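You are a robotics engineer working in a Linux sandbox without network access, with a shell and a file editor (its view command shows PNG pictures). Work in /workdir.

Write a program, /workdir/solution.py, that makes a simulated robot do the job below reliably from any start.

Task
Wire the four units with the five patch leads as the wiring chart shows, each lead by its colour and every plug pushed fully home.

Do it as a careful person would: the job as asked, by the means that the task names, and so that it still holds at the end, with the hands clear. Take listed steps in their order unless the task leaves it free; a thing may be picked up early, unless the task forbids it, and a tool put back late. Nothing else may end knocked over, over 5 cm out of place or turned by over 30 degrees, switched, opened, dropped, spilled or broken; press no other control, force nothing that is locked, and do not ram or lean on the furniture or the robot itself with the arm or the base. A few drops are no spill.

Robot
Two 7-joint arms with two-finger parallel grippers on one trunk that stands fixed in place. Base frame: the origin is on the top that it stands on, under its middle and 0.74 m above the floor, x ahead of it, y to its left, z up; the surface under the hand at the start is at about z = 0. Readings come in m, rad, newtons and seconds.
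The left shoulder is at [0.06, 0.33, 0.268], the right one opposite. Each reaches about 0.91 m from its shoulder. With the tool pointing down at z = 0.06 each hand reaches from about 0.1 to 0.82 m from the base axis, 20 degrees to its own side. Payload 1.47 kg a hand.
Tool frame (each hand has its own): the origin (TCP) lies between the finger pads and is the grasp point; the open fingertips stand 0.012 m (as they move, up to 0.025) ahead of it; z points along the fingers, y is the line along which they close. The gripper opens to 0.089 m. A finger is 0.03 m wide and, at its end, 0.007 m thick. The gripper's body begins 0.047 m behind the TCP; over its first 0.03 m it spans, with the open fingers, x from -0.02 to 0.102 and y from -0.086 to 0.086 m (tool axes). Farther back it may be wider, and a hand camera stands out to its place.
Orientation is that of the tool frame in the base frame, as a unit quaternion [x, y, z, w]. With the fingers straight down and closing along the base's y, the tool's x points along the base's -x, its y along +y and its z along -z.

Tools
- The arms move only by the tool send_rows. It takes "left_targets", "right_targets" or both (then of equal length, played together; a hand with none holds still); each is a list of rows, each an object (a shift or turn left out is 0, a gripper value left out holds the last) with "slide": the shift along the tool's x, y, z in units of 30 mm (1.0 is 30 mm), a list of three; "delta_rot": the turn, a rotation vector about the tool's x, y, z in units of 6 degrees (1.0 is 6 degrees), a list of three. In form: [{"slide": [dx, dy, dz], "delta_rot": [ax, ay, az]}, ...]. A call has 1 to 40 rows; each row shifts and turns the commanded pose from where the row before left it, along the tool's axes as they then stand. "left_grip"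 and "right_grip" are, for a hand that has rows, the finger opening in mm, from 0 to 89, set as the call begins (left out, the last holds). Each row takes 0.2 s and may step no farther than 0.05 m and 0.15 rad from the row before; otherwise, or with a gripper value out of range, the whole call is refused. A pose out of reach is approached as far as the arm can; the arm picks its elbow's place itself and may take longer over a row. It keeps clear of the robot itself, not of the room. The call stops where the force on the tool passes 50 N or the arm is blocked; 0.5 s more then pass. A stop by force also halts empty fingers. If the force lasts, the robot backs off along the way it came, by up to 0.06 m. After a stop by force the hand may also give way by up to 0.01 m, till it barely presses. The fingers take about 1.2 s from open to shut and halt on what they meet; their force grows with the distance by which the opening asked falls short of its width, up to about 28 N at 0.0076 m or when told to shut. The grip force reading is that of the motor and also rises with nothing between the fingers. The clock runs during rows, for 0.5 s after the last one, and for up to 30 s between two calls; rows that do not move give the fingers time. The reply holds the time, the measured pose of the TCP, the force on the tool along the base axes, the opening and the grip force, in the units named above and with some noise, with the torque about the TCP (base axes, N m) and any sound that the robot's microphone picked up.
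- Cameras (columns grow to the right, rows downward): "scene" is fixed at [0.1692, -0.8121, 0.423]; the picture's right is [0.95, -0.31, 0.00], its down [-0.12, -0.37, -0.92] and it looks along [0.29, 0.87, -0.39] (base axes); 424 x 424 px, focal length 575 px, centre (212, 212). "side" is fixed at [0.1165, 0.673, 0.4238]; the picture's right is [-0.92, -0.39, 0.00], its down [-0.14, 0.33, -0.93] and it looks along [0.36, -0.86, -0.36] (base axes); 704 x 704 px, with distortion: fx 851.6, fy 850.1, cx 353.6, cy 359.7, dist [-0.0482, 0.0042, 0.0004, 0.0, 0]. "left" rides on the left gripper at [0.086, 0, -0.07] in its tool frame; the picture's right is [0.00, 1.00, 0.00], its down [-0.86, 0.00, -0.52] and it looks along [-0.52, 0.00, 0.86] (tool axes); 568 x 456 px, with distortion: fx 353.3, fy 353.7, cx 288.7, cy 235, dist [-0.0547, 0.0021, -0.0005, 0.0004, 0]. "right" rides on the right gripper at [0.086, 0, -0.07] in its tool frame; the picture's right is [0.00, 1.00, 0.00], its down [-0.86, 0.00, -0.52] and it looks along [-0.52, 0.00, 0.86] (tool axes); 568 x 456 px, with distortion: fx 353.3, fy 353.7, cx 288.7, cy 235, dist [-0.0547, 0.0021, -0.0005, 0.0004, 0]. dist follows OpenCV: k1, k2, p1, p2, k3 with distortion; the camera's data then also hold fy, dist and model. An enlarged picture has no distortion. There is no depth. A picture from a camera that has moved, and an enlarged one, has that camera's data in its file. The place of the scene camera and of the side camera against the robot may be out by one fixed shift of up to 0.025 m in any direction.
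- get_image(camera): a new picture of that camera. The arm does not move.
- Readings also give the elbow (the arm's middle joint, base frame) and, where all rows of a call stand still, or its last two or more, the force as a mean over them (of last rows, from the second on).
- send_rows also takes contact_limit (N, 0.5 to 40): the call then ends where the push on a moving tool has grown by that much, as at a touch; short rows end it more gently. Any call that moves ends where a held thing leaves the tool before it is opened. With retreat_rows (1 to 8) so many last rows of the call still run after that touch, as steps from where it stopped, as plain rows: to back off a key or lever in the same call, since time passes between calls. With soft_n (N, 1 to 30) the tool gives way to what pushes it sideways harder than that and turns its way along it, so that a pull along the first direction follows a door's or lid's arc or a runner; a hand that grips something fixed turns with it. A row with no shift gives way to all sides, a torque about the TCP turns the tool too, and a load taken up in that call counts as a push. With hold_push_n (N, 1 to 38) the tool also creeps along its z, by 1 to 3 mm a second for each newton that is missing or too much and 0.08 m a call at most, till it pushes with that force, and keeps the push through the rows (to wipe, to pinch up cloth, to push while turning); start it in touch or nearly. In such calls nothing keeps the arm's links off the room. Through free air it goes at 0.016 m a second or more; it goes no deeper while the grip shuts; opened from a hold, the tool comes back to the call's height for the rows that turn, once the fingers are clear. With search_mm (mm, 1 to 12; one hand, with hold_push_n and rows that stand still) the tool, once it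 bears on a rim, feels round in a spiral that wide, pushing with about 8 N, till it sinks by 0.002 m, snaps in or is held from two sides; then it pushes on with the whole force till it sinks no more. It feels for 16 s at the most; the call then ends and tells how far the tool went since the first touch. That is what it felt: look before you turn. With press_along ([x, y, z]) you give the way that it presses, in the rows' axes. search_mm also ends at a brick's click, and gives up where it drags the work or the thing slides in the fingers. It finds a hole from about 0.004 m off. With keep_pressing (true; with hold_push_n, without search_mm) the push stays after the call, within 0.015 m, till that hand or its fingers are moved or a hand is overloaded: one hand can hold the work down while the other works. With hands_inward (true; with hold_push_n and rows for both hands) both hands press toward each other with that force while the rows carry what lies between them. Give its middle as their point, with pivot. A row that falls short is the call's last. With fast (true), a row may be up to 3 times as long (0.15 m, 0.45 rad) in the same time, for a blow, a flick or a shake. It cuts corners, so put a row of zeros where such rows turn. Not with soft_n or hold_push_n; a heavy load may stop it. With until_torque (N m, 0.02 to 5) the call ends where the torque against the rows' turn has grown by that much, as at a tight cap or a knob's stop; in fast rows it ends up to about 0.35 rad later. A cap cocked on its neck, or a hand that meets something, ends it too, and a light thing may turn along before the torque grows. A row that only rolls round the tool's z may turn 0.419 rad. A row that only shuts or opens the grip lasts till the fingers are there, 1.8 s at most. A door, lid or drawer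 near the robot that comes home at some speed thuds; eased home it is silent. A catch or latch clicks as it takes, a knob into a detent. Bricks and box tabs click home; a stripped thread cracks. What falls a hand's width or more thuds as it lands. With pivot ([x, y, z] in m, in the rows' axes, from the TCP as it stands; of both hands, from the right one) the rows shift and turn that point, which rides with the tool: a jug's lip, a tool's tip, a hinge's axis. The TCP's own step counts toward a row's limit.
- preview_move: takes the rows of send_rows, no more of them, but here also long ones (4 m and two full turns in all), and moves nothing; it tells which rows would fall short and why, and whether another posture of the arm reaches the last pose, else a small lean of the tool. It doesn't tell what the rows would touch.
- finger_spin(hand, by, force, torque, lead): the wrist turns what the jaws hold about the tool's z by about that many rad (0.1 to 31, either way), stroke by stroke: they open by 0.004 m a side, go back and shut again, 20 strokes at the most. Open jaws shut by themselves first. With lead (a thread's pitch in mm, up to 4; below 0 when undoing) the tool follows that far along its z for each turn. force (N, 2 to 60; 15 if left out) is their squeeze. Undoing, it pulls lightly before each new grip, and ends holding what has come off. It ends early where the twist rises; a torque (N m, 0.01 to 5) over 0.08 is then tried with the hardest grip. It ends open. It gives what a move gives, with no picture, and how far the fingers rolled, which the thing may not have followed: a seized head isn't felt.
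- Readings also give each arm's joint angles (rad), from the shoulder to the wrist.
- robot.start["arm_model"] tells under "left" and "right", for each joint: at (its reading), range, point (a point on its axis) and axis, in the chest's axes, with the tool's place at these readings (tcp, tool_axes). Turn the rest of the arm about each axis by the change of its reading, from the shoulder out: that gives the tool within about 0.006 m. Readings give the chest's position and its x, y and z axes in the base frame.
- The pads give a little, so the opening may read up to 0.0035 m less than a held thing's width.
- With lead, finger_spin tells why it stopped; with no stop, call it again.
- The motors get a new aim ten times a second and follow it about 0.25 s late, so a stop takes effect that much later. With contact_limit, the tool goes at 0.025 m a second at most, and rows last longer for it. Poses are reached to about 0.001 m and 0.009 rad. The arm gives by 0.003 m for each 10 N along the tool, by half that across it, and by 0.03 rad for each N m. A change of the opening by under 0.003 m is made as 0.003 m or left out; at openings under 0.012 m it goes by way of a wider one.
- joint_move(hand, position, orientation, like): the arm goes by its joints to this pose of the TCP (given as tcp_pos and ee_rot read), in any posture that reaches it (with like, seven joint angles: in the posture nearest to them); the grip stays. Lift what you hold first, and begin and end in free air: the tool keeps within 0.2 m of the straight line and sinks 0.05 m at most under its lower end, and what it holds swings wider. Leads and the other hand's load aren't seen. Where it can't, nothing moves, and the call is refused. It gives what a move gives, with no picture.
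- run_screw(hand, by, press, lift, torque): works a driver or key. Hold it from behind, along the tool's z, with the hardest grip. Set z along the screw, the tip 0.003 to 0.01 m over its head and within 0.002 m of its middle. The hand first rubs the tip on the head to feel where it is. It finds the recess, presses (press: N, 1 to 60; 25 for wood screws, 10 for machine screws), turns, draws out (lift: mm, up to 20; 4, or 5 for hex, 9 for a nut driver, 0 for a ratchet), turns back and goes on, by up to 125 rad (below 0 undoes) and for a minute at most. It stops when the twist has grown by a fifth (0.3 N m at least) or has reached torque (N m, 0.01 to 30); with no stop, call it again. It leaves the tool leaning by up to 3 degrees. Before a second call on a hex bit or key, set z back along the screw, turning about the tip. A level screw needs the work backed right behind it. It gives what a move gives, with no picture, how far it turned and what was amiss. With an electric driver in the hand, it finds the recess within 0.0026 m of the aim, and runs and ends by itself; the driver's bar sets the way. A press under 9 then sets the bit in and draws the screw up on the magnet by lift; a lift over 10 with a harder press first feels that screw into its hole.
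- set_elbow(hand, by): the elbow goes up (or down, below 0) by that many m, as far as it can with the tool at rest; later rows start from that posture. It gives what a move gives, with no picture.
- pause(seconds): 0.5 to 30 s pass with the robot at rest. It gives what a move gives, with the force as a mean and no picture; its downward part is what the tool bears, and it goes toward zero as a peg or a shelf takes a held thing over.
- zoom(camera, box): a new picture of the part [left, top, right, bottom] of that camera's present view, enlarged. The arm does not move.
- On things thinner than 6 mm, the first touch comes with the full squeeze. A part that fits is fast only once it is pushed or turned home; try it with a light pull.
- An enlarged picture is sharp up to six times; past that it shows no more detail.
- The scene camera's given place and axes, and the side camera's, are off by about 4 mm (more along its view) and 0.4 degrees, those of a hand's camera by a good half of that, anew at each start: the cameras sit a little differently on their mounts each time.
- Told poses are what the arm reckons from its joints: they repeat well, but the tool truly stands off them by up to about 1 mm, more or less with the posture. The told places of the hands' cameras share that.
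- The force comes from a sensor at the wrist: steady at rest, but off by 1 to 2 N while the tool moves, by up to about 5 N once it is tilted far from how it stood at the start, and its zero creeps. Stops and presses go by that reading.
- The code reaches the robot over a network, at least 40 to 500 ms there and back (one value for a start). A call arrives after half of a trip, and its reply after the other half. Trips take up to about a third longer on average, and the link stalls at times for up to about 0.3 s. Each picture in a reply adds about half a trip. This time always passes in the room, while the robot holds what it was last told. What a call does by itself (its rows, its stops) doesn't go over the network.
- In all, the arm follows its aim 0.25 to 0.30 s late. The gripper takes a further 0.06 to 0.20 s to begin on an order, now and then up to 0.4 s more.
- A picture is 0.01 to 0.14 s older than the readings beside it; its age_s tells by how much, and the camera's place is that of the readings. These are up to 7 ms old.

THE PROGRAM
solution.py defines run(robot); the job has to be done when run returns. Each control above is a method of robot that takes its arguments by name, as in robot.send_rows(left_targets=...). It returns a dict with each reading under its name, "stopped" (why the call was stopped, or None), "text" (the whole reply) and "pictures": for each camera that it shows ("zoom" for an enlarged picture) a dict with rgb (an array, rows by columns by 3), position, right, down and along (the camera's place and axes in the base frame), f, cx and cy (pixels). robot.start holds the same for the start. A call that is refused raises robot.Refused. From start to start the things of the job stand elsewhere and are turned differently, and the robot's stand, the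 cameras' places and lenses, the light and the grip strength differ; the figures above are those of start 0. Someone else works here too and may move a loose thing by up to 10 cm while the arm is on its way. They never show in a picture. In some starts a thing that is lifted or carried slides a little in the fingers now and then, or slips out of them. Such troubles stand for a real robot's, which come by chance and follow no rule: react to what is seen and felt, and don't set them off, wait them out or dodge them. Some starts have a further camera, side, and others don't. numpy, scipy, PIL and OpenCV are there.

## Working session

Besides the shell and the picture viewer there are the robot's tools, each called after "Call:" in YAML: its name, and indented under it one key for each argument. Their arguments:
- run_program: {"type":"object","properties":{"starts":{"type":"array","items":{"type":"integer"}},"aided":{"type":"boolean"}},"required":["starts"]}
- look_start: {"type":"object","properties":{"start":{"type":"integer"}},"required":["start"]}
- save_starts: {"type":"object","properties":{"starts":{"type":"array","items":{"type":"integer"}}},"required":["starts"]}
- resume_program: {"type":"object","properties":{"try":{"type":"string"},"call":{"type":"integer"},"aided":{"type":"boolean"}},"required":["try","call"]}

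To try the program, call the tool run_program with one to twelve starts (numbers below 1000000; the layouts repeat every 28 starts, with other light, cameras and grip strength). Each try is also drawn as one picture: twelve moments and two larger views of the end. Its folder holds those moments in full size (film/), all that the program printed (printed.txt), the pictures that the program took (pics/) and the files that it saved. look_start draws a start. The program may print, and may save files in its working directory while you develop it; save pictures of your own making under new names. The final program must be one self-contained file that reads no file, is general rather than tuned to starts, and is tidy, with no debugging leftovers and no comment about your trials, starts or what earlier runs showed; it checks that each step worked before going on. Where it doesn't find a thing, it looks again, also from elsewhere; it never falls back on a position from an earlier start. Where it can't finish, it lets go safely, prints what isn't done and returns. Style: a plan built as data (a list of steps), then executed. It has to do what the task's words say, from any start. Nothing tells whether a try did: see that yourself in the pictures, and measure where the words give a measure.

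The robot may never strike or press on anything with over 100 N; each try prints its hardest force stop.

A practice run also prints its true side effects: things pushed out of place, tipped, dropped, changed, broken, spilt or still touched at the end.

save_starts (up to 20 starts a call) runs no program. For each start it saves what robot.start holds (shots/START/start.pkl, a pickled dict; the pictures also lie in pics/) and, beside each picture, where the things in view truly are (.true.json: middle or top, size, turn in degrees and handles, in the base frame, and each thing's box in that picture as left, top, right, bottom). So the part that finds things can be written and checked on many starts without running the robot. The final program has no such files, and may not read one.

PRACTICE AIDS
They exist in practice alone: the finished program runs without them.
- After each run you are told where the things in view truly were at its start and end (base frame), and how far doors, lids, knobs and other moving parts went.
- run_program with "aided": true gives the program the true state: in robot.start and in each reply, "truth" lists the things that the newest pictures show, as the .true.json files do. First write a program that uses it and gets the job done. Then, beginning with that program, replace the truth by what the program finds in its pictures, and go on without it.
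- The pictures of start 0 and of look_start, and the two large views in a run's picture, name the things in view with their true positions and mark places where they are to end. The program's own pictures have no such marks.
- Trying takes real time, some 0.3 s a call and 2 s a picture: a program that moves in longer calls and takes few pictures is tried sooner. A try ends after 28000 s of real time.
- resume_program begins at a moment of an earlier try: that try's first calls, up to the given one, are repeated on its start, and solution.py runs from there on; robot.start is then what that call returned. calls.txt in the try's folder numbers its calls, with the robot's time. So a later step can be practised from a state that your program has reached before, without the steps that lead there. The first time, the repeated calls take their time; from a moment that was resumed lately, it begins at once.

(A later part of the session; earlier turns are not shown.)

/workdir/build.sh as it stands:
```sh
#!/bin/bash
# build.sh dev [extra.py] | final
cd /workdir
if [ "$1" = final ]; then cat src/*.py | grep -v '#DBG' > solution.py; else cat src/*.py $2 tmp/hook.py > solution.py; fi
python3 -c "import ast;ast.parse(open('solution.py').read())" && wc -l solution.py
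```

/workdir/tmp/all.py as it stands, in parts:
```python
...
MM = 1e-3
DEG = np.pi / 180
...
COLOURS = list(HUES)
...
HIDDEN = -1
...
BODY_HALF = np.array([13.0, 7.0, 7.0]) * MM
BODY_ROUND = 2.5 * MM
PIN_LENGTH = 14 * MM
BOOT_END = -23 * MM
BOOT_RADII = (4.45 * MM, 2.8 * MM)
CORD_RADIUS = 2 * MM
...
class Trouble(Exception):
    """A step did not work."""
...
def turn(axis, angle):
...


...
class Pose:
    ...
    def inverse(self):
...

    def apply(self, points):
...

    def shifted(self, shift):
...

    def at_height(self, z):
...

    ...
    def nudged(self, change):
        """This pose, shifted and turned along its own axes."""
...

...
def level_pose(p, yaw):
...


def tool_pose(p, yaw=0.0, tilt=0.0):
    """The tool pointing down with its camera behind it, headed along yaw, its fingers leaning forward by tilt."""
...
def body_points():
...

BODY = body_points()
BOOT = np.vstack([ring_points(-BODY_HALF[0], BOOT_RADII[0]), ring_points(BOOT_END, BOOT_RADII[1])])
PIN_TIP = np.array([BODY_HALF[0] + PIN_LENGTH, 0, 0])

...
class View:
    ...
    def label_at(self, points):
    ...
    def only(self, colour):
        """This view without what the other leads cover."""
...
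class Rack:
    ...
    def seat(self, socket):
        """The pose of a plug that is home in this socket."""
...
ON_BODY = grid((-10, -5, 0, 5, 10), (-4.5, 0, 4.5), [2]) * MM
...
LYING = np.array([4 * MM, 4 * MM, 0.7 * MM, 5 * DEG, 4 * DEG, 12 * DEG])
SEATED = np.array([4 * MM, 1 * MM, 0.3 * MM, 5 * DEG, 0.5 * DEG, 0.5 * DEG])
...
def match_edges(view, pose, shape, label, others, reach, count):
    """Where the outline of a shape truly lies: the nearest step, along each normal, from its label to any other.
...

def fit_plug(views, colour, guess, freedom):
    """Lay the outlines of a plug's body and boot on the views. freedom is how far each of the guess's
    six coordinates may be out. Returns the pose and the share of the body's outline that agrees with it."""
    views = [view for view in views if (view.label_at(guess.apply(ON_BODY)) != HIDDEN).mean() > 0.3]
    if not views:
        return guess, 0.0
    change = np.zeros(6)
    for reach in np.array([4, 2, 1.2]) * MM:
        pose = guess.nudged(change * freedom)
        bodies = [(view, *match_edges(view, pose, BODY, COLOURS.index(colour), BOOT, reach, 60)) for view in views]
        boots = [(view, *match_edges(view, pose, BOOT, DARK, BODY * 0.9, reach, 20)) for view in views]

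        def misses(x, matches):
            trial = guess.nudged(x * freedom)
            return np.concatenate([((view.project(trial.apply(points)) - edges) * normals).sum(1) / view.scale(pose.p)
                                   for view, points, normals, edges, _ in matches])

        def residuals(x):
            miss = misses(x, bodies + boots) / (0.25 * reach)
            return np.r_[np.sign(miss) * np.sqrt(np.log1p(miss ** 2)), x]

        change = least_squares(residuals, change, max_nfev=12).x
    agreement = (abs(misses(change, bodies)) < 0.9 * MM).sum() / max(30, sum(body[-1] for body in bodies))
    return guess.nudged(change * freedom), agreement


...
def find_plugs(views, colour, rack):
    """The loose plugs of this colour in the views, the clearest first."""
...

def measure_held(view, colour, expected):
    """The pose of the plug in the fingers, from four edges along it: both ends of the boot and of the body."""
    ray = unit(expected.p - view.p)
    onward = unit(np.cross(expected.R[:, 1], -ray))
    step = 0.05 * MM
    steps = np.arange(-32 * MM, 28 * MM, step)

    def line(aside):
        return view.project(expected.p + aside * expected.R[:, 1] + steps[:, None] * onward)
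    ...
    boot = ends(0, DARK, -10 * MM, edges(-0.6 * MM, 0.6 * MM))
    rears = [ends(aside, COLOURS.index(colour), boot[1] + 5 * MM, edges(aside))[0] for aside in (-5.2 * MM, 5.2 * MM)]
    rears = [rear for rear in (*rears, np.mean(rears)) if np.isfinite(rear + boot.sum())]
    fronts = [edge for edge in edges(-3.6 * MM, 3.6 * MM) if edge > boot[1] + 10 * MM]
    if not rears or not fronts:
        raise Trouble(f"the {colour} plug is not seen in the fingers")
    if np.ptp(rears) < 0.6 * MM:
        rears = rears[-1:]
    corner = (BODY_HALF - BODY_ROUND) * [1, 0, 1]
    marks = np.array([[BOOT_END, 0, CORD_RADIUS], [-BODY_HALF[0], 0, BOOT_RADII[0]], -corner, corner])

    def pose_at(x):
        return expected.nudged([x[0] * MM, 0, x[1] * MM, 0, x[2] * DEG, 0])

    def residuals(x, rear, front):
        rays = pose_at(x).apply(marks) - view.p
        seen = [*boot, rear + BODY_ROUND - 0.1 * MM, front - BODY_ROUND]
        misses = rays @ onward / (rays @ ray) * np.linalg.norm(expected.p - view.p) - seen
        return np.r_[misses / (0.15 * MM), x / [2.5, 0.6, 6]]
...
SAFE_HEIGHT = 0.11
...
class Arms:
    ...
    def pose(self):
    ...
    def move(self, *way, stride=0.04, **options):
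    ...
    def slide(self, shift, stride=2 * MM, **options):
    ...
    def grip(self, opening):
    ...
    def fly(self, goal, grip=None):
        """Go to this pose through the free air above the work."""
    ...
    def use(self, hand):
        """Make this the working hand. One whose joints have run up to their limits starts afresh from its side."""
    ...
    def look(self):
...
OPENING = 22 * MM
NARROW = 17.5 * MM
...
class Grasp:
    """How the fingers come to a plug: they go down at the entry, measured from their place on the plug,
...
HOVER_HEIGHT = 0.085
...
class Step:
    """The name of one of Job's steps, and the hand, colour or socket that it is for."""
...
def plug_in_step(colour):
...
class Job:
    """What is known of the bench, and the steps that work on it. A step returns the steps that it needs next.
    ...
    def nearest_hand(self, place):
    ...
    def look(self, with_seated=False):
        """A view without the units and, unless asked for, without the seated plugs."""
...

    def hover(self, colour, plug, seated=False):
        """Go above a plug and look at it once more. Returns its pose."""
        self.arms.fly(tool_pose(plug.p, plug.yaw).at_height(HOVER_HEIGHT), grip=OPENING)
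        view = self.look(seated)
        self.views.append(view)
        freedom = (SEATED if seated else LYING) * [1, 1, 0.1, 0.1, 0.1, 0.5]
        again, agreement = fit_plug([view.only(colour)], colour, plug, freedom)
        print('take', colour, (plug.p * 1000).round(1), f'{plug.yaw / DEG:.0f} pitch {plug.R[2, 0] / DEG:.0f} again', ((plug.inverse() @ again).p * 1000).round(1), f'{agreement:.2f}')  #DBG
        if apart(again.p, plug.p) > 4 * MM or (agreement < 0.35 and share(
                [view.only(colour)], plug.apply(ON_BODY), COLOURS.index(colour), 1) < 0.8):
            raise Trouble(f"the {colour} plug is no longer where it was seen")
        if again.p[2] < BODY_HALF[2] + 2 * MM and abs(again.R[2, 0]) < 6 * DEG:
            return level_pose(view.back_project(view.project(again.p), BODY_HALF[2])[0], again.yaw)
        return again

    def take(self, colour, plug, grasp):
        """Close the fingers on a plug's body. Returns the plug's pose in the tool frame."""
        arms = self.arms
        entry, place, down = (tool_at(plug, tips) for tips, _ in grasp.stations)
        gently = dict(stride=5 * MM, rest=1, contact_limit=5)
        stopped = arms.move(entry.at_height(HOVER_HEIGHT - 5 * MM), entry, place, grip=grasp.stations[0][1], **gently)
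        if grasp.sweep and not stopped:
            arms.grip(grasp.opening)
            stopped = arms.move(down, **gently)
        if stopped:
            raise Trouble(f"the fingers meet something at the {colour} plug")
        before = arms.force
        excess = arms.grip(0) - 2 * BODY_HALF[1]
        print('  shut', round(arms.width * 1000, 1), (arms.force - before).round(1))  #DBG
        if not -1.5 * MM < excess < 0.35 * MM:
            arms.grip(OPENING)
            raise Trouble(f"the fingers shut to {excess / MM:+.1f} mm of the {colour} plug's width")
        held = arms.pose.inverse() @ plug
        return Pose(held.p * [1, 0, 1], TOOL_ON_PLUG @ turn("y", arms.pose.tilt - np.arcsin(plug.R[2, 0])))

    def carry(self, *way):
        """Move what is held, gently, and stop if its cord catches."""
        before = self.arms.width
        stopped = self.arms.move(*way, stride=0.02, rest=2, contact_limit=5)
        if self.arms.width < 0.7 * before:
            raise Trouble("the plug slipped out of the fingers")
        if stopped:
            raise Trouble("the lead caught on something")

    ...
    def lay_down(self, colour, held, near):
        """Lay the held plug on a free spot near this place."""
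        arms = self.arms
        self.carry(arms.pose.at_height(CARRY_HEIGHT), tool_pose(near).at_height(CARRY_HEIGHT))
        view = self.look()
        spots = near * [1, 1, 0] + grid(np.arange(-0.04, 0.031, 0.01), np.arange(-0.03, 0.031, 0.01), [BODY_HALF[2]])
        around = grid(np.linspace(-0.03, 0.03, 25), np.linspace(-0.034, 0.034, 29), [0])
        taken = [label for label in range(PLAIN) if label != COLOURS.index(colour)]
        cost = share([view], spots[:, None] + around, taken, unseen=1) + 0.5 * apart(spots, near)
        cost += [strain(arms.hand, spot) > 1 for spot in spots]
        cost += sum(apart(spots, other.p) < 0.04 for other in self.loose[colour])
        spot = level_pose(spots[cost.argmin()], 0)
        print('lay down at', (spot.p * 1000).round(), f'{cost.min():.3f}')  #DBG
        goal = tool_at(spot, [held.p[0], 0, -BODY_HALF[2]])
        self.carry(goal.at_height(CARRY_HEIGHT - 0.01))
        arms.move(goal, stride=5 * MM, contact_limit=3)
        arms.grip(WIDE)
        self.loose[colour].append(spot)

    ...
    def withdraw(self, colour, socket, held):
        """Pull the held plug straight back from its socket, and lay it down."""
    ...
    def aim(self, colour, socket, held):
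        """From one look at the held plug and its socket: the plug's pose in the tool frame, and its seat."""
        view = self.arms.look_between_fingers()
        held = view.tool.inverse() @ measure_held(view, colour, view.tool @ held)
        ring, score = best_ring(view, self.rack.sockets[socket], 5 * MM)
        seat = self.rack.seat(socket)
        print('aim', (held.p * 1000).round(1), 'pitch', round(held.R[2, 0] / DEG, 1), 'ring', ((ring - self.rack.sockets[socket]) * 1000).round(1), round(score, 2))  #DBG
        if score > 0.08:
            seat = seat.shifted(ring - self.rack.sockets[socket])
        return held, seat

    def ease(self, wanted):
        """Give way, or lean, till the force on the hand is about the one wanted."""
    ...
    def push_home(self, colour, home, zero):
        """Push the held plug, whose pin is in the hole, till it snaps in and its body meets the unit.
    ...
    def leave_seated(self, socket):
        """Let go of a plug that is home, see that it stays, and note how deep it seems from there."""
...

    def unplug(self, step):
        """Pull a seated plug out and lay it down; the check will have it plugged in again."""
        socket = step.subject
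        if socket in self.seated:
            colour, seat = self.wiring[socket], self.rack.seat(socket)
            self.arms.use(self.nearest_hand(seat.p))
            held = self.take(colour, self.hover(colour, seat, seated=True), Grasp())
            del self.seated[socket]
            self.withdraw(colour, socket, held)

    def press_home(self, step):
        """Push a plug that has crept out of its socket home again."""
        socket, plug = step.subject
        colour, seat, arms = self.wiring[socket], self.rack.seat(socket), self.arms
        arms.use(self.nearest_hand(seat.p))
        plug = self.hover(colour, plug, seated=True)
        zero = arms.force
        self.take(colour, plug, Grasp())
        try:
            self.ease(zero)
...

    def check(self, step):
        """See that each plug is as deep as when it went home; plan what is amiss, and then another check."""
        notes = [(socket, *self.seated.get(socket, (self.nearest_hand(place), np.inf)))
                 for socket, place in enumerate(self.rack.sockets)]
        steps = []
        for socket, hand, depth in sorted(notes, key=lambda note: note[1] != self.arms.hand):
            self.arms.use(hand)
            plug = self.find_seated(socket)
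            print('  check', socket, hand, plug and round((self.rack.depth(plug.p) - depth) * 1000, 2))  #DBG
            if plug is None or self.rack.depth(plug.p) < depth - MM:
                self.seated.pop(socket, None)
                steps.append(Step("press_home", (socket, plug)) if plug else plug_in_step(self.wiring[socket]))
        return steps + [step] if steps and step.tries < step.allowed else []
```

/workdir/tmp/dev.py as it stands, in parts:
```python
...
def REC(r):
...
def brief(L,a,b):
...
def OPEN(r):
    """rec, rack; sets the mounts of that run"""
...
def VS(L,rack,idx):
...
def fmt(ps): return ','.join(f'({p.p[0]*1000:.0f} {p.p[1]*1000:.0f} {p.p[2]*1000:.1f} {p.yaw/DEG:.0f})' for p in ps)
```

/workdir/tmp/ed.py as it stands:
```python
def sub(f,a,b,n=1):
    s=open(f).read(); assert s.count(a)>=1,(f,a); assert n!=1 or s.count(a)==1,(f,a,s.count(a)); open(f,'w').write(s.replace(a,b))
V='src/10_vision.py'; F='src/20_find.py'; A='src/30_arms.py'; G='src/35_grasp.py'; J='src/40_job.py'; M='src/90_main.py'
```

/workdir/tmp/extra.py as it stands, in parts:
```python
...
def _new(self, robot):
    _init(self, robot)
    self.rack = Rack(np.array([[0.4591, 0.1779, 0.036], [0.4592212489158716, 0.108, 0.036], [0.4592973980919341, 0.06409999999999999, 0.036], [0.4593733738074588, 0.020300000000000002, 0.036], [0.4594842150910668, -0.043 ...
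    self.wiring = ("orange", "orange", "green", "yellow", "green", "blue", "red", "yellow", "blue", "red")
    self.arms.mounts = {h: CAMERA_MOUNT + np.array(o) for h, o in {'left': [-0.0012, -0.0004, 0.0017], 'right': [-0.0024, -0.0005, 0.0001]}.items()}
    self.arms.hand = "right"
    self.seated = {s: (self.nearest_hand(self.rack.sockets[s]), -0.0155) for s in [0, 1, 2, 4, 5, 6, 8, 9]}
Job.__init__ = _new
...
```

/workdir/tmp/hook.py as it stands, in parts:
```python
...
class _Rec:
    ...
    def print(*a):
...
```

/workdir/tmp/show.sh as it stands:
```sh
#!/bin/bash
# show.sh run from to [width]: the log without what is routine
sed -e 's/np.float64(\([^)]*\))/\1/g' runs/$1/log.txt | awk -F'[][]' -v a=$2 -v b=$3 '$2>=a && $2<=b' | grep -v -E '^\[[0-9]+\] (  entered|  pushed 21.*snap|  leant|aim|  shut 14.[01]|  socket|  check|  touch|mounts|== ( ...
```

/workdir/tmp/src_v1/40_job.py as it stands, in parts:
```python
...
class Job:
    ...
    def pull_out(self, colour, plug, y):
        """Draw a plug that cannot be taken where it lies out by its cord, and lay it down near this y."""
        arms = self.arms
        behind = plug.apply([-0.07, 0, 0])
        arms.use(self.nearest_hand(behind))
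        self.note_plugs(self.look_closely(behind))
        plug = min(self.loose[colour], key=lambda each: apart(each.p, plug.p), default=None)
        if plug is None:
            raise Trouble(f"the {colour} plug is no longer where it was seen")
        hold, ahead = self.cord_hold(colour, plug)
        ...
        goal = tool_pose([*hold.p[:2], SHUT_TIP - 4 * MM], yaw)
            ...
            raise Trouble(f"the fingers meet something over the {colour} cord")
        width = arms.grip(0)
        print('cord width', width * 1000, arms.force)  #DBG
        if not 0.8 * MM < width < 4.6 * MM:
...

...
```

```bash
cd /workdir; tmp/show.sh 016_start26 0 600 170 | grep -v '^\[[0-9]*\] take' | head -130
```

```text
[0] == plug_in yellow 1 419.1
[10] loose y(407 241 6 23)(432 181 7 24)
[14] loose y(407 241 6 24)(433 180 7 24)
[16]   grasp [6.0, 22.0, 1.5] entry [0, 0]  inf plain inf
[16] == draw_back yellow 1 444.7
[19] draw yellow [244. 155.   2.] [286. 163.   2.] [-110.  -13.    0.] right
[19] draw_back: a seated lead lies in the way of the yellow one
[19] == plug_in yellow 2 451.9
[23] loose y(407 241 6 23)(433 180 5 23)
[25]   grasp [6.0, 22.0, 1.5] entry [0, 0]  inf plain inf
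[25] == unplug  1 459.3
[28] unplug: the fingers meet something at the orange plug
[29] == unplug  2 465.2
[32] unplug: the fingers meet something at the orange plug
[33] == plug_in yellow 3 469.9
[37] loose y(407 241 6 23)(433 180 6 23)
[39]   grasp [6.0, 22.0, 1.5] entry [0, 0]  inf plain inf
[39] == unplug  1 476.4
[42] unplug: the fingers meet something at the orange plug
[43] == unplug  2 482.2
[46] unplug: the fingers meet something at the orange plug
[47] == plug_in yellow 4 486.9
[51] loose y(433 180 5 23)(407 241 6 23)
[53]   grasp [6.0, 22.0, 1.5] entry [0, 0]  inf plain inf
[53] == unplug  1 493.5
[56] unplug: the fingers meet something at the orange plug
[57] == unplug  2 499.3
[60] unplug: the fingers meet something at the orange plug
[61] == plug_in yellow 5 504.0
[65] loose y(408 241 6 23)(433 180 5 23)
[67]   grasp [6.0, 22.0, 1.5] entry [0, 0]  inf plain inf
[67] == unplug  1 510.6
[70] unplug: the fingers meet something at the orange plug
[71] == unplug  2 516.5
[74] unplug: the fingers meet something at the orange plug
[75] == plug_in yellow 6 521.2
[79] loose y(407 241 6 23)(433 181 5 23)
[81]   grasp [6.0, 22.0, 1.5] entry [0, 0]  inf plain inf
[81] == unplug  1 527.5
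[84] unplug: the fingers meet something at the orange plug
[85] == unplug  2 533.4
[88] unplug: the fingers meet something at the orange plug
[89] == plug_in yellow 7 538.1
[93] loose y(408 241 6 23)(433 180 5 23)
[95]   grasp [6.0, 22.0, 1.5] entry [0, 0]  inf plain inf
[95] == unplug  1 544.7
[98] unplug: the fingers meet something at the orange plug
[99] == unplug  2 550.5
[102] unplug: the fingers meet something at the orange plug
[103] == plug_in yellow 8 555.1
[107] loose y(407 241 7 23)(433 180 7 23)
[109]   grasp [6.0, 22.0, 1.5] entry [0, 0]  inf plain inf
[109] == unplug  1 561.5
[112] unplug: the fingers meet something at the orange plug
[113] == unplug  2 567.2
[116] unplug: the fingers meet something at the orange plug
[117] == plug_in yellow 9 571.9
[121] loose y(407 241 7 23)(433 180 6 23)
[123]   grasp [6.0, 22.0, 1.5] entry [0, 0]  inf plain inf
[123] == unplug  1 578.3
[126] unplug: the fingers meet something at the orange plug
[127] == unplug  2 584.3
[130] unplug: the fingers meet something at the orange plug
[131] == plug_in yellow 1 589.0
[135] loose y(407 241 6 23)(433 181 7 23)
[137]   grasp [6.0, 22.0, 1.5] entry [0, 0]  inf plain inf
[137] == draw_back yellow 1 595.4
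[139] draw yellow [244. 155.   2.] [286. 163.   2.] [-110.  -13.    0.] right
[139] draw_back: a seated lead lies in the way of the yellow one
[139] == plug_in yellow 2 598.1
[145] loose y(407 241 7 23)(433 180 6 23)
[147]   grasp [6.0, 22.0, 1.5] entry [0, 0]  inf plain inf
[147] == unplug  1 611.8
[150] unplug: the fingers meet something at the orange plug
[151] == unplug  2 617.6
[154] unplug: the fingers meet something at the orange plug
[155] == plug_in yellow 3 622.4
[159] loose y(433 180 5 24)(407 241 6 23)
[161]   grasp [6.0, 22.0, 1.5] entry [0, 0]  inf plain inf
[161] == unplug  1 629.0
[164] unplug: the fingers meet something at the orange plug
[165] == unplug  2 634.9
[168] unplug: the fingers meet something at the orange plug
[169] == plug_in yellow 4 639.6
[173] loose y(407 241 6 23)(433 180 5 24)
[175]   grasp [6.0, 22.0, 1.5] entry [0, 0]  inf plain inf
[175] == unplug  1 646.3
[178] unplug: the fingers meet something at the orange plug
[179] == unplug  2 652.1
[182] unplug: the fingers meet something at the orange plug
[183] == plug_in yellow 5 656.8
[187] loose y(407 241 6 23)(433 180 5 23)
[189]   grasp [6.0, 22.0, 1.5] entry [0, 0]  inf plain inf
[189] == unplug  1 663.2
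[192] unplug: the fingers meet something at the orange plug
[193] == unplug  2 669.2
[196] unplug: the fingers meet something at the orange plug
[197] == plug_in yellow 6 673.9
[201] loose y(407 241 6 23)(433 180 5 23)
[203]   grasp [6.0, 22.0, 1.5] entry [0, 0]  inf plain inf
[203] == unplug  1 680.6
[206] unplug: the fingers meet something at the orange plug
[207] == unplug  2 686.5
[210] unplug: the fingers meet something at the orange plug
[211] == plug_in yellow 7 691.2
[215] loose y(433 180 5 23)(407 241 6 23)
[217]   grasp [6.0, 22.0, 1.5] entry [0, 0]  inf plain inf
[217] == unplug  1 697.8
[220] unplug: the fingers meet something at the orange plug
[221] == unplug  2 703.8
[224] unplug: the fingers meet something at the orange plug
[225] == plug_in yellow 8 708.5
[229] loose y(407 241 6 23)(433 180 6 23)
[231]   grasp [6.0, 22.0, 1.5] entry [0, 0]  inf plain inf
[231] == unplug  1 715.0
[234] unplug: the fingers meet something at the orange plug
[235] == unplug  2 720.9
[238] unplug: the fingers meet something at the orange plug
[239] == plug_in yellow 9 725.6
[243] loose y(407 241 6 23)(433 180 6 24)
[245]   grasp [6.0, 22.0, 1.5] entry [0, 0]  inf plain inf
[245] == unplug  1 732.4
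[248] unplug: the fingers meet something at the orange plug
[249] == unplug  2 738.2
[256] lay down at [316. 168.   7.] 0.062
[259] == check  1 762.0
[292] == plug_in orange 1 798.4
[297] loose o(330 177 7 9) y(406 240 6 22)(433 180 6 24)
[301]   shut 19.4 [ 0.  -0.1 -0.2]
[302] plug_in: the fingers shut to +5.4 mm of the orange plug's width
```

View /workdir/runs/016_start26/film.png

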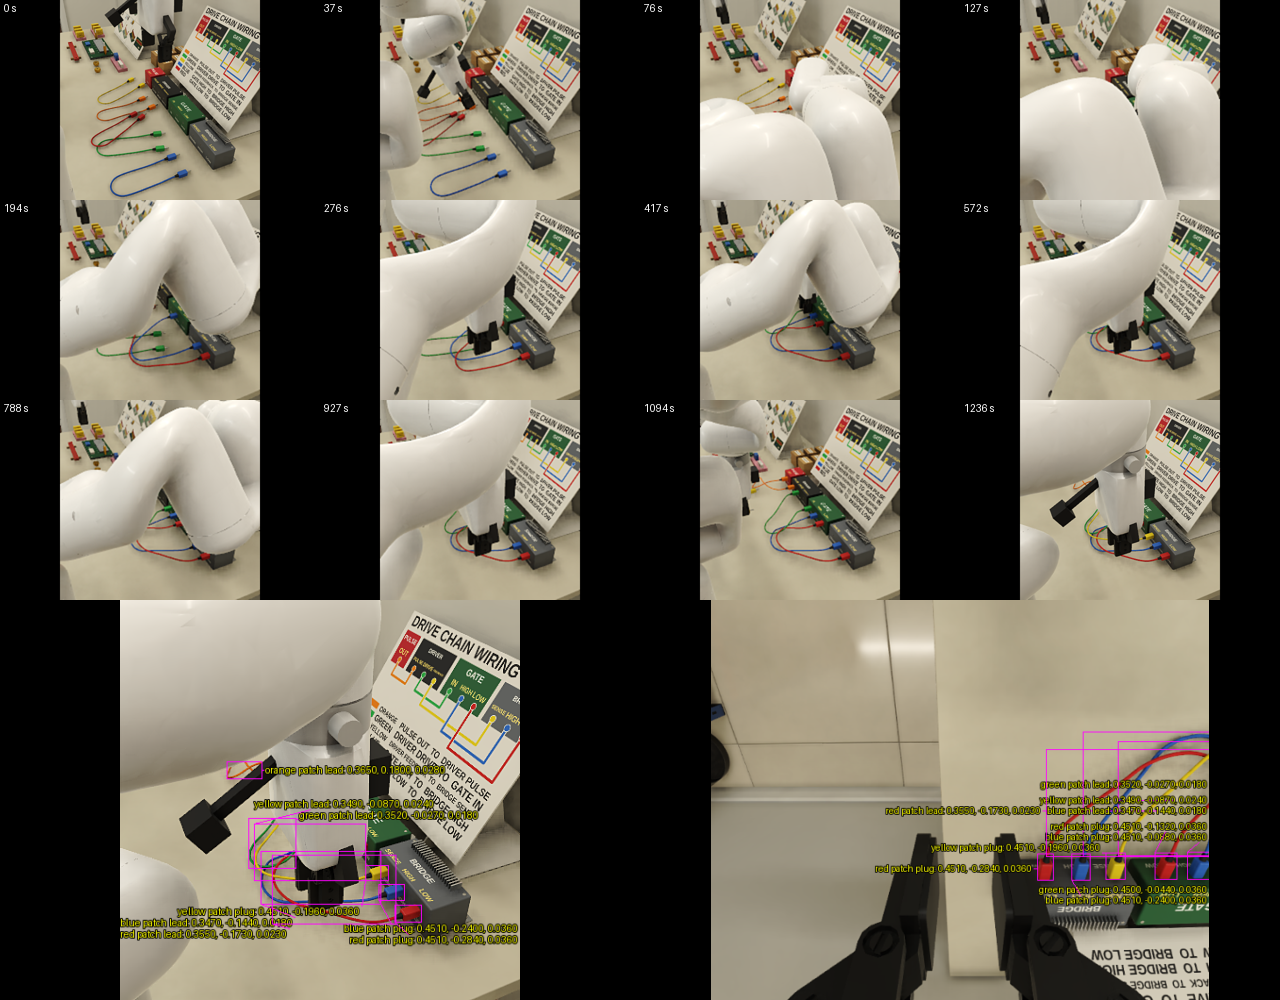

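```bash
cd /workdir; cat > tmp/t20.py <<'E'
exec(open('/workdir/tmp/dev.py').read())
L=REC('016_start26'); brief(L,26,32); brief(L,250,259)
E
python3 tmp/t20.py | cut -c1-200; grep -E '^\[(27|31|251)\]' runs/016_start26/log.txt;  tmp/show.sh 016_start26 259 600 170 | grep -v '^\[[0-9]*\] loose'; python3 tmp/p.py 016_start26 3 560 27 251 255 297 299 305
```

```text
26 462.0 {'left_targets': 8, 'left_grip': 22.0} [445.7 178.1  85.2] yaw -0.1 tilt 0.1 F [0.1, 0.0, -0.2] w 21.6  
27 get_image {'camera': 'left'}
28 463.5 {'left_targets': 9, 'contact_limit': 5, 'left_grip': 22.0} [444.6 177.7  84.4] yaw -0.0 tilt 0.2 F [-1.0, -0.4, 0.0] w 21.6  stopped in row 3 (left hand): the force on the tool changed by as 
29 465.2 {'left_targets': 1, 'contact_limit': 8} [445.  178.1 110.4] yaw -0.0 tilt 0.2 F [0.3, -0.2, -0.1] w 21.6  
30 466.7 {'left_targets': 4, 'left_grip': 22.0} [446.3 178.2  84.5] yaw -0.1 tilt 0.1 F [0.3, -0.2, -0.3] w 22.0  
31 get_image {'camera': 'left'}
32 468.2 {'left_targets': 9, 'contact_limit': 5, 'left_grip': 22.0} [444.7 177.6  84.1] yaw -0.0 tilt 0.2 F [-1.8, -0.3, -0.9] w 21.6  stopped in row 3 (left hand): the force on the tool changed by as
250 739.7 {'left_targets': 4, 'left_grip': 22.0} [446.4 178.   85.1] yaw -0.1 tilt 0.0 F [-0.1, 0.0, -0.3] w 21.6  
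251 get_image {'camera': 'left'}
252 742.4 {'left_targets': 9, 'contact_limit': 5, 'left_grip': 22.0} [440.3 177.9  55.6] yaw 0.3 tilt 0.0 F [0.2, -0.1, 0.1] w 21.6  
253 743.9 {'left_targets': 1, 'left_grip': 0.0} [440.3 177.8  55.5] yaw 0.3 tilt 0.0 F [0.4, -0.2, -0.2] w 14.0  
254 747.6 {'left_targets': 15} [412.  177.8  55.4] yaw 0.3 tilt 0.0 F [0.3, 0.0, -0.3] w 14.0 pop 
255 753.9 {'left_targets': 9, 'contact_limit': 5} [335.9 178.  110.5] yaw -0.2 tilt -0.0 F [0.4, 0.1, -0.4] w 14.0  
256 get_image {'camera': 'left'}
257 756.4 {'left_targets': 4, 'contact_limit': 5} [310.3 167.7  99.9] yaw -0.2 tilt -0.0 F [0.3, 0.1, -0.2] w 14.0  
258 760.5 {'left_targets': 15, 'contact_limit': 3} [310.3 167.5  26.9] yaw 0.3 tilt -0.2 F [0.4, 0.2, -0.2] w 14.0  stopped in row 15 (left hand): the force on the tool changed by as muc
259 762.0 {'left_targets': 1, 'left_grip': 50.0} [310.3 167.5  26.9] yaw 0.3 tilt -0.2 F [0.1, -0.1, -0.4] w 50.0  
[27] take orange [446.1 177.9  36. ] -0 pitch 0 again [0. 0. 0.] 0.00
[31] take orange [446.1 177.9  36. ] -0 pitch 0 again [0. 0. 0.] 0.00
[251] take orange [446.1 177.9  36. ] -0 pitch 0 again [0. 0. 0.] 0.00
[259] == check  1 762.0
[292] == plug_in orange 1 798.4
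[299] take orange [330.  177.    7.5] 9 pitch -4 again [1.2 1.  0. ] 0.49
[301]   shut 19.4 [ 0.  -0.1 -0.2]
[302] plug_in: the fingers shut to +5.4 mm of the orange plug's width
[303] == plug_in orange 2 818.9
[309] take orange [331.9 179.9   9.6] 14 pitch 2 again [ 0.2  0.3 -0. ] 0.42
[309]   grasp [6.0, 22.0, 1.5] entry [0, 0] sweep 0.30 plain 0.70
[313]   shut 19.4 [-0.2  0.3  0.2]
[314] plug_in: the fingers shut to +5.4 mm of the orange plug's width
[315] == plug_in orange 3 838.8
[321] take orange [334.6 182.9   9.3] 17 pitch 3 again [0.1 0.7 0. ] 0.45
[321]   grasp [6.0, 22.0, 1.5] entry [0, -12] sweep 0.34 plain 0.70
[325]   shut 19.4 [ 0.  -0.1  0.1]
[326] plug_in: the fingers shut to +5.4 mm of the orange plug's width
[327] == plug_in orange 4 859.3
[331] == draw_back orange 1 863.6
[333] draw orange [226. 117.   2.] [248. 109.   2.] [-110.    0.    0.] left
[338]   drawn [-62.   -0.2   0.9] [0.7 0.3 0.4]
[339] == plug_in orange 5 880.0
[349] take orange [229.9 149.8   8.3] 79 pitch -1 again [0.  0.1 0. ] 0.54
[349]   grasp [6.0, 22.0, 5.0] entry [0, 12] sweep 0.38 plain 1.23
[352] plug_in: the fingers meet something at the orange plug
[353] == plug_in orange 6 903.2
[359] take orange [231.8 148.    8.3] 79 pitch 2 again [1.4 0.2 0. ] 0.61
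[359]   grasp [6.0, 17.5, 5.0] entry [0, 0]  0.39 plain 0.66
[360] plug_in: the fingers meet something at the orange plug
[363] == plug_in orange 7 923.8
[369] take orange [230.  149.7   8.5] 82 pitch 4 again [1.  0.2 0. ] 0.57
[369]   grasp [6.0, 22.0, 5.0] entry [34, 0]  0.53 plain 1.10
[371]   shut 14.4 [0.  0.  0.7]
[372] plug_in: the fingers shut to +0.4 mm of the orange plug's width
[373] == plug_in orange 8 946.5
[377] == draw_back orange 1 952.3
[379] draw orange [208.  51.   2.] [230.  51.   2.] [-110.    0.    0.] left
[384]   drawn [-69.2  -0.7  -0.1] [0.5 0.3 0.1]
[385] == plug_in orange 9 968.7
[396] take orange [130.4  88.4   6.5] -170 pitch -4 again [ 1.6 -0.2  0. ] 1.00
[412] == plug_in yellow 1 1030.4
[418] take yellow [434.1 181.2   6.9] 22 pitch -0 again [-0.3 -0.1  0. ] 0.63
[418]   grasp [6.0, 22.0, 1.5] entry [0, 0]  inf plain inf
[418] == draw_back yellow 1 1036.6
[421] draw yellow [245. 143.   2.] [267. 143.   2.] [-110.   -0.    0.] right
[427]   drawn [-109.2    0.    -0.1] [0.  0.1 0.3]
[428] == plug_in yellow 2 1063.4
[434] take yellow [328.2 151.4   5.9] 16 pitch 2 again [0.2 0.  0. ] 1.00
[434]   grasp [6.0, 22.0, 1.5] entry [0, -12] sweep 0.34 plain 1.90
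[441] lay down at [230. -50.   7.] 0.000
[444] == plug_in yellow 3 1101.5
[451] take yellow [314.5 183.4   5.8] 17 pitch 1 again [ 0.  -0.3  0. ] 0.97
[451]   grasp [14.0, 22.0, 1.5] entry [0, 0]  0.06 plain 1.90
[465] == plug_in yellow 1 1148.7
[473] take yellow [234.6 -64.4   6.3] -85 pitch 4 again [ 0.6 -0.4 -0. ] 1.00
[489] == check  2 1207.4
[511] real 1337 cpu 26 pictures 170
```

View /workdir/tmp/a.png

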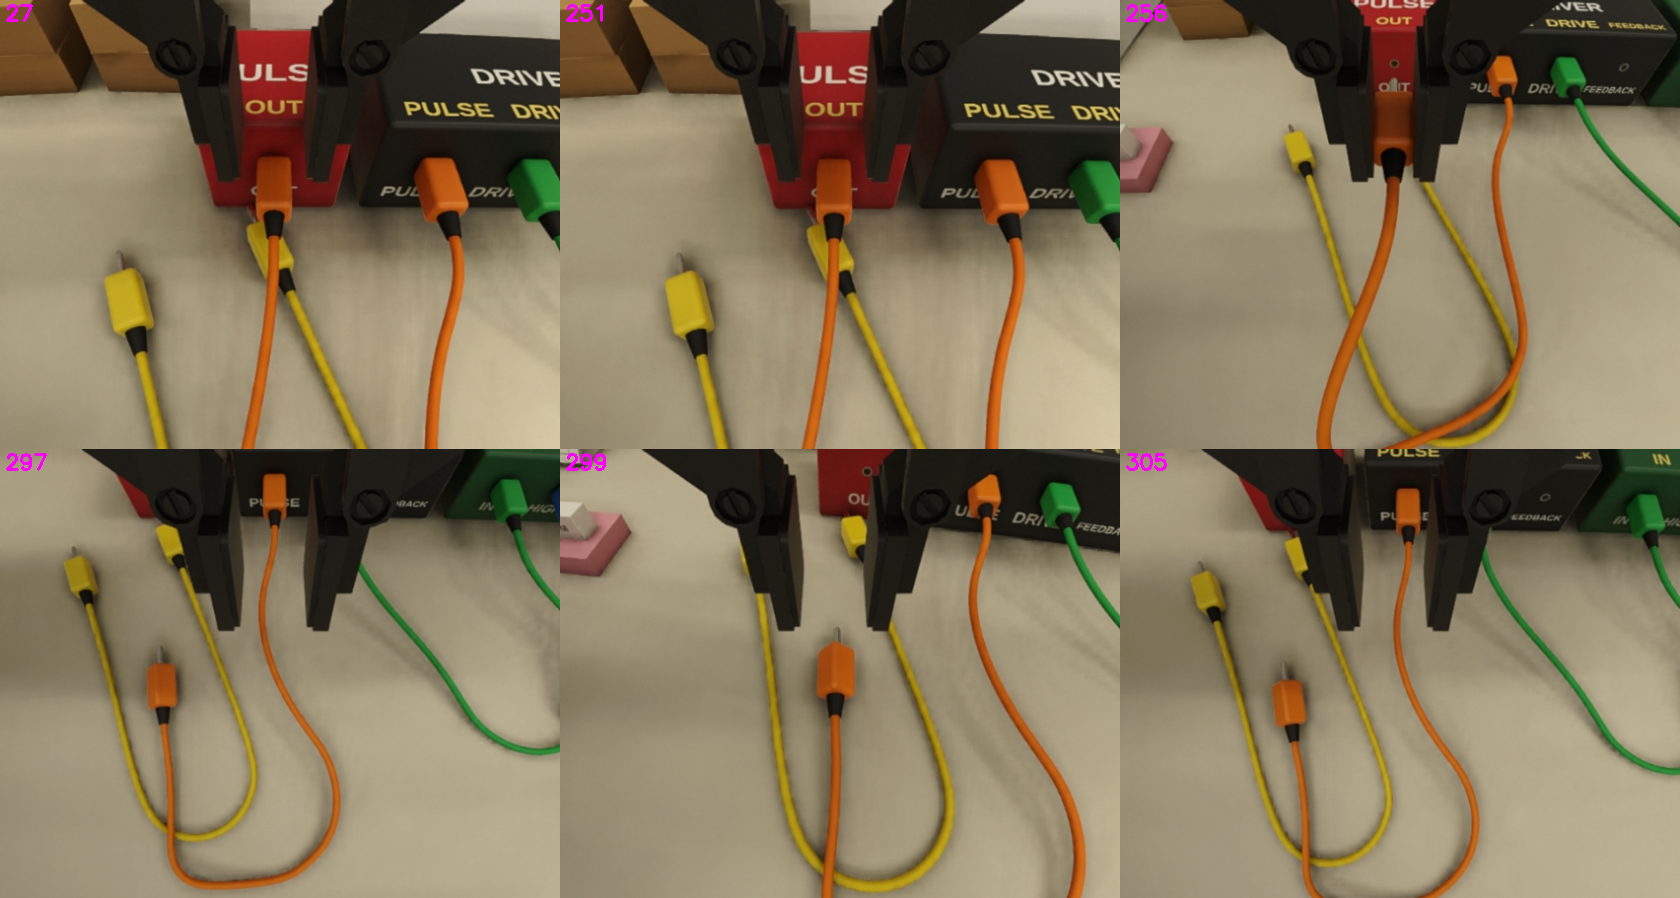

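```bash
cd /workdir; python3 - <<'E'
exec(open('tmp/ed.py').read())
sub(V,"BODY = body_points()\n","BODY = body_points()\nROLLED_BODY = BODY @ turn(\"x\", 45 * DEG)\n")
sub(V,"BODY_ROUND = 2.5 * MM\n","BODY_ROUND = 2.5 * MM\nBODY_DIAGONAL = 19.5 * MM\n")
sub(F,'''def fit_plug(views, colour, guess, freedom):
    """Lay the outlines of a plug's body and boot on the views. freedom is how far each of the guess's
    six coordinates may be out. Returns the pose and the share of the body's outline that agrees with it."""
    views = [view for view in views if (view.label_at(guess.apply(ON_BODY)) != HIDDEN).mean() > 0.3]
    if not views:
        return guess, 0.0
    change = np.zeros(6)
''','''def fit_outlines(views, colour, body, guess, freedom):
    """Lay the outlines of a plug's body and boot on the views. freedom is how far each of the guess's
    six coordinates may be out. Returns the pose and the share of the body's outline that agrees with it."""
    change = np.zeros(6)
''')
sub(F,"match_edges(view, pose, BODY, COLOURS","match_edges(view, pose, body, COLOURS")
sub(F,"DARK, BODY * 0.9, reach","DARK, body * 0.9, reach")
sub(F,"""sum(body[-1] for body in bodies))
    return guess.nudged(change * freedom), agreement
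""",'''sum(match[-1] for match in bodies))
    return guess.nudged(change * freedom), agreement


def fit_plug(views, colour, guess, freedom):
    """The pose of a plug near this guess, flat or rolled onto an edge by its cord, and how well the views agree."""
    views = [view for view in views if (view.label_at(guess.apply(ON_BODY)) != HIDDEN).mean() > 0.3]
    if not views:
        return guess, 0.0
    flat = fit_outlines(views, colour, BODY, guess, freedom)
    if flat[1] > 0.7:
        return flat
    rolled = fit_outlines(views, colour, ROLLED_BODY, guess.at_height(max(guess.p[2], BODY_DIAGONAL / 2)), freedom)
    return rolled if rolled[1] > max(0.6, flat[1] + 0.15) else flat
''')
sub(F,"def measure_held(view, colour, expected):","def measure_held(view, colour, expected, rolled):")
sub(F,"""    corner = (BODY_HALF - BODY_ROUND) * [1, 0, 1]
    marks = np.array([[BOOT_END, 0, CORD_RADIUS], [-BODY_HALF[0], 0, BOOT_RADII[0]], -corner, corner])
""","""    length, _, height = BODY_HALF - BODY_ROUND
    low, high = (-1.2 * MM, 2.8 * MM) if rolled else (-height, height)
    marks = np.array([[BOOT_END, 0, CORD_RADIUS], [-BODY_HALF[0], 0, BOOT_RADII[0]],
                      [-length, 0, low], [length, 0, high]])
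""")
sub(J,"measure_held(view, colour, view.tool @ held)","measure_held(view, colour, view.tool @ held, self.arms.width > NARROW)")
sub(J,'''    def hover(self, colour, plug, seated=False):
''','''    def hover(self, colour, plug):
''')
sub(J,'''        view = self.look(seated)
        self.views.append(view)
        freedom = (SEATED if seated else LYING) * [1, 1, 0.1, 0.1, 0.1, 0.5]
        again, agreement = fit_plug([view.only(colour)], colour, plug, freedom)
''','''        view = self.look()
        self.views.append(view)
        again, agreement = fit_plug([view.only(colour)], colour, plug, LYING * [1, 1, 0.1, 0.1, 0.1, 0.5])
''')
sub(J,"entry.at_height(HOVER_HEIGHT - 5 * MM)","entry.at_height(arms.pose.p[2])")
sub(J,"""        excess = arms.grip(0) - 2 * BODY_HALF[1]
""","""        width = arms.grip(0)
""")
sub(J,"""        if not -1.5 * MM < excess < 0.35 * MM:
            arms.grip(OPENING)
            raise Trouble(f"the fingers shut to {excess / MM:+.1f} mm of the {colour} plug's width")
""","""        if not (-1.5 * MM < width - 2 * BODY_HALF[1] < 0.35 * MM or abs(width - BODY_DIAGONAL) < 0.7 * MM):
            arms.grip(OPENING)
            raise Trouble(f"the fingers shut to {width / MM:.1f} mm at the {colour} plug")
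""")
sub(J,"""        before = self.arms.width
        stopped = self.arms.move(*way, stride=0.02, rest=2, contact_limit=5)
        if self.arms.width < 0.7 * before:
""","""        stopped = self.arms.move(*way, stride=0.02, rest=2, contact_limit=5)
        if self.arms.width < 10 * MM:
""")
sub(J,'''    def carry(self, *way):
''','''    def take_seated(self, socket, plug):
        """Close the fingers on a plug in a socket. Returns its pose in the tool frame, and the force in free air."""
        self.arms.use(self.nearest_hand(plug.p))
        self.arms.fly(tool_pose(plug.p, plug.yaw).at_height(SAFE_HEIGHT), grip=OPENING)
        zero = self.arms.force
        held = self.take(self.wiring[socket], plug, Grasp())
        self.ease(zero)
        return held, zero

    def carry(self, *way):
''')
s=open(J).read()
a=s.index("    def unplug(self"); b=s.index("    def check(self")
s=s[:a]+'''    def unplug(self, step):
        """Pull a seated plug out and lay it down; the check will have it plugged in again."""
        socket = step.subject
        if socket in self.seated:
            held, _ = self.take_seated(socket, self.rack.seat(socket))
            del self.seated[socket]
            self.withdraw(self.wiring[socket], socket, held)

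    def press_home(self, step):
        """Push a plug that has crept out of its socket home again."""
        socket, plug = step.subject
        _, zero = self.take_seated(socket, plug)
        try:
            self.push_home(self.wiring[socket], self.arms.pose.shifted(self.rack.seat(socket).p - plug.p), zero)
        finally:
            self.arms.grip(OPENING)
        self.leave_seated(socket)

'''+s[b:]
open(J,'w').write(s)
E
cat > tmp/t20.py <<'E'
exec(open('/workdir/tmp/dev.py').read())
L0,rack=OPEN('015_start26'); L=REC('016_start26')
ims=[]
for idx in ((295,297),(305,307),(317,319),(345,347)):
    vs=VS(L,rack,idx); t=time.time(); ps=find_plugs(vs,'orange',rack); print(idx,fmt(ps),round(time.time()-t,2))
    for p in ps:
        if p.p[0]<0.38:
            for b,z in ((BODY,0.007),(ROLLED_BODY,0.00975)):
                q,a=fit_outlines([v.only('orange') for v in vs],'orange',b,level_pose(p.p,p.yaw).at_height(z),LYING); print('  ',fmt([q]),round(a,2),round(q.R[2,1]/DEG))
E
python3 tmp/t20.py; sed -n '508,520p' runs/016_start26/calls.txt; head -3 runs/016_start26/calls.txt; cat tmp/t9.py | head -40
```

```text
(295, 297) (330 176 8.4 8) 0.16
   (330 176 9.2 6) 0.77 -5
   (330 176 8.4 8) 1.0 -4
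(305, 307) (332 180 9.6 14) 0.15
   (332 180 9.7 14) 0.79 6
   (332 179 8.7 12) 1.0 1
(317, 319) (335 183 9.3 17) 0.48
   (335 183 9.3 17) 0.77 3
   (335 182 8.4 16) 1.0 5
(345, 347) (230 149 8.3 77) 0.26
   (230 149 8.3 77) 0.74 8
   (231 149 9.2 78) 0.9 18
508 798.4 s send_rows
509 798.5 s get_image
510 801.2 s send_rows
511 803.5 s send_rows
512 803.6 s get_image
513 805.7 s send_rows
514 805.8 s get_image
515 808.0 s send_rows
516 808.1 s get_image
517 812.2 s send_rows
518 813.4 s send_rows
519 814.9 s send_rows
520 818.9 s send_rows
1 2.3 s send_rows
2 6.7 s joint_move
3 8.0 s send_rows
exec(open('/workdir/tmp/dev.py').read())
import json
bad=[];E=[]
for s in range(28):
    d=pickle.load(open(f'shots/{s}/start.pkl','rb'))
    T={}
    for f in glob.glob(f'shots/{s}/pics/*.true.json'):
        x=json.load(open(f)); x=x if isinstance(x,list) else x.get('things',x)
        for t in x: T[(t['name'],tuple(t.get('centre',[])))]=t
    ch=[t for t in T.values() if t['name']=='wiring chart']
    views=[View(d['pictures'][h],d[h+'_tcp_pos'],find_mount([d['pictures'][h]],d[h+'_width'])) for h in SIDE]
    # face from rings is not available here: use the chart, or a guess
    c=np.array(ch[0]['centre']) if ch else np.array([0.647,-0.1 if s==25 else -0.05,0])
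    rack=Rack(np.array([[c[0]-0.1875,c[1]+0.228,0.036],[c[0]-0.1875,c[1]-0.233,0.036]]),0.0)
    for v in views: v.hide_fingers(0.089); v.hide(rack.solid())
    t0=time.time(); P=[]; msg=[]
    for col in COLOURS:
        tr=[t for t in T.values() if t['name']==col+' patch plug']
        found=find_plugs(views,col,rack); P+=found
        for p in found:
            dd=[apart(p.apply([0.0035,0,0]),t['centre']) for t in tr]; k=int(np.argmin(dd))
            ey=wrap(p.yaw-(tr[k]['yaw']+90)*DEG)/DEG
            if dd[k]>0.005 or abs(ey)>6: msg.append(f'FALSE {col} {p.p[:2]*1000} {dd[k]*1000:.0f} {ey:.0f}')
            else: E.append([*(p.apply([0.0035,0,0])-tr[k]['centre'])*1000,ey])
        for t in tr:
            vis=max((v.label_at(level_pose(t['centre'],(t['yaw']+90)*DEG).apply(grid((-.028,0,.015),(-.007,.007),[0])))!=HIDDEN).mean() for v in views)
            if vis>0.99 and not any(apart(p.p,t['centre'])<0.01 for p in found): msg.append(f'MISS {col} {t["centre"]}')
    print(s,len(P),round(time.time()-t0,1),msg)
    if msg: bad+=[draw(v,P,hid=True) for v in views]
E=np.array(E); print(E.mean(0),E.std(0),abs(E).max(0))
if bad: sheet(bad[:12],4)
```

```bash
cd /workdir; python3 - <<'E'
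exec(open('tmp/ed.py').read())
sub(F,"if flat[1] > 0.7:","if flat[1] > 0.85:")
sub(J,"held = arms.pose.inverse() @ plug\n","held = arms.pose.inverse() @ plug.at_height(max(plug.p[2], width / 2))\n")
E
python3 tmp/mkresume.py 015_start26 217 '[plug_in_step("orange"), plug_in_step("yellow"), plug_in_step("yellow"), Step("check", allowed=4)]'; sed -i 's/for s in \[0, 1,/for s in [1,/' tmp/extra.py; sed -n '505,511p' runs/016_start26/calls.txt; python3 - <<'E'
exec(open('/workdir/tmp/dev.py').read())
L=REC('016_start26'); brief(L,289,294)
E
./build.sh dev tmp/extra.py
```

```text
{0, 1, 2, 4, 5, 6, 8, 9} right
505 795.0 s get_image
506 796.5 s send_rows
507 796.6 s get_image
508 798.4 s send_rows
509 798.5 s get_image
510 801.2 s send_rows
511 803.5 s send_rows
289 796.5 {'right_targets': 3, 'right_grip': 22.0} [ 477.4 -238.8  125.1] yaw -0.0 tilt -14.9 F [-0.3, -0.3, 0.3] w 21.6  
290 get_image {'camera': 'right'}
291 798.4 {'right_targets': 4, 'right_grip': 22.0} [ 476.6 -283.6  125.1] yaw -0.1 tilt -15.1 F [-0.2, 0.5, -0.2] w 21.6  
292 get_image {'camera': 'right'}
293 801.2 {'right_targets': 8} [ 269.8 -380.3  249.8] yaw -0.1 tilt 0.1 F [-0.2, 0.3, 0.4] w 21.6  
294 803.5 {'left_targets': 8, 'left_grip': 22.0} [345.6 228.4 124.4] yaw -0.0 tilt -14.9 F [0.1, 0.2, -0.1] w 22.0  
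1514 solution.py
```

```bash
cd /workdir; cat >> tmp/extra.py <<'E'
def _tug(self, step):
    socket, mm = step.subject
    self.take_seated(socket, self.rack.seat(socket))
    x = self.arms.pose.p[0]
    while x - self.arms.pose.p[0] < mm * MM: self.arms.slide(np.array([-1.5 * MM, 0, 0]), rest=1); print('tug', (x - self.arms.pose.p[0]) * 1000, self.arms.force, self.arms.reply.get('heard'))
    self.arms.grip(OPENING)
Job.tug = _tug
def make_plan(): return [plug_in_step("orange"), plug_in_step("yellow"), plug_in_step("yellow"), Step("tug", (7, 1.5)), Step("tug", (0, 2.5)), Step("tug", (3, 8)), Step("check", allowed=4)]
E
./build.sh dev tmp/extra.py
```

```text
1522 solution.py
```

Call:
resume_program:
  try: "016_start26"
  call: 509

```text
start 26: the program ran to its end; ended at 1898 s after 608 calls; force stops 0; side effects: patch yellow b is still touched; picture: runs/017_start26/film.png
truly, at the start (base frame, m): orange patch lead middle [0.299, 0.049, 0.003]; orange patch plug middle [0.405, 0.089, 0.007], turned -77.0 degrees; orange patch plug middle [0.419, 0.025, 0.007], turned -78.0 degrees; green patch lead middle [0.261, -0.121, 0.003]; green patch plug middle [0.38, -0.118, 0.007], turned -104.0 degrees; green patch plug middle [0.362, -0.182, 0.007], turned -105.0 degrees; yellow patch lead middle [0.319, 0.167, 0.003]; yellow patch plug middle [0.411, 0.242, 0.007], turned -67.0 degrees; yellow patch plug middle [0.437, 0.182, 0.007], turned -67.0 degrees; blue patch lead middle [0.265, -0.259, 0.003]; blue patch plug middle [0.379, -0.225, 0.007], turned -90.0 degrees; blue patch plug middle [0.379, -0.291, 0.007], turned -90.0 degrees; red patch lead middle [0.25, -0.051, 0.004]; red patch plug middle [0.344, 0.01, 0.007],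 turned -71.0 degrees; red patch plug middle [0.363, -0.016, 0.007], turned -61.0 degrees; small parts carton middle [0.575, 0.258, 0.045], turned -88.0 degrees
truly, at the end (base frame, m): orange patch lead middle [0.358, 0.042, 0.023]; orange patch plug middle [0.354, 0.109, 0.01], turned -174.0 degrees; orange patch plug middle [0.45, 0.108, 0.036], turned -90.0 degrees; green patch lead middle [0.352, -0.027, 0.017]; green patch plug middle [0.45, 0.064, 0.036], turned -90.0 degrees; green patch plug middle [0.45, -0.044, 0.036], turned -90.0 degrees; yellow patch lead middle [0.338, -0.081, 0.025]; yellow patch plug middle [0.449, 0.02, 0.036], turned -90.0 degrees; yellow patch plug middle [0.426, -0.197, 0.037], turned -90.0 degrees; blue patch lead middle [0.347, -0.144, 0.018]; blue patch plug middle [0.451, -0.088, 0.036], turned -90.0 degrees; blue patch plug middle [0.451, -0.24, 0.036], turned -91.0 degrees; red patch lead middle [0.355, -0.173, 0.023]; red patch plug middle [0.451, -0.132, 0.036], turned -90.0 degrees; red patch plug middle [0.451, -0.284, 0.036], turned -90.0 degrees; brass thumb nut middle [0.297, 0.379, 0.009], turned -90.0 degrees
[608] OUT OF TIME
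[608] real 986 cpu 65 pictures 206
```

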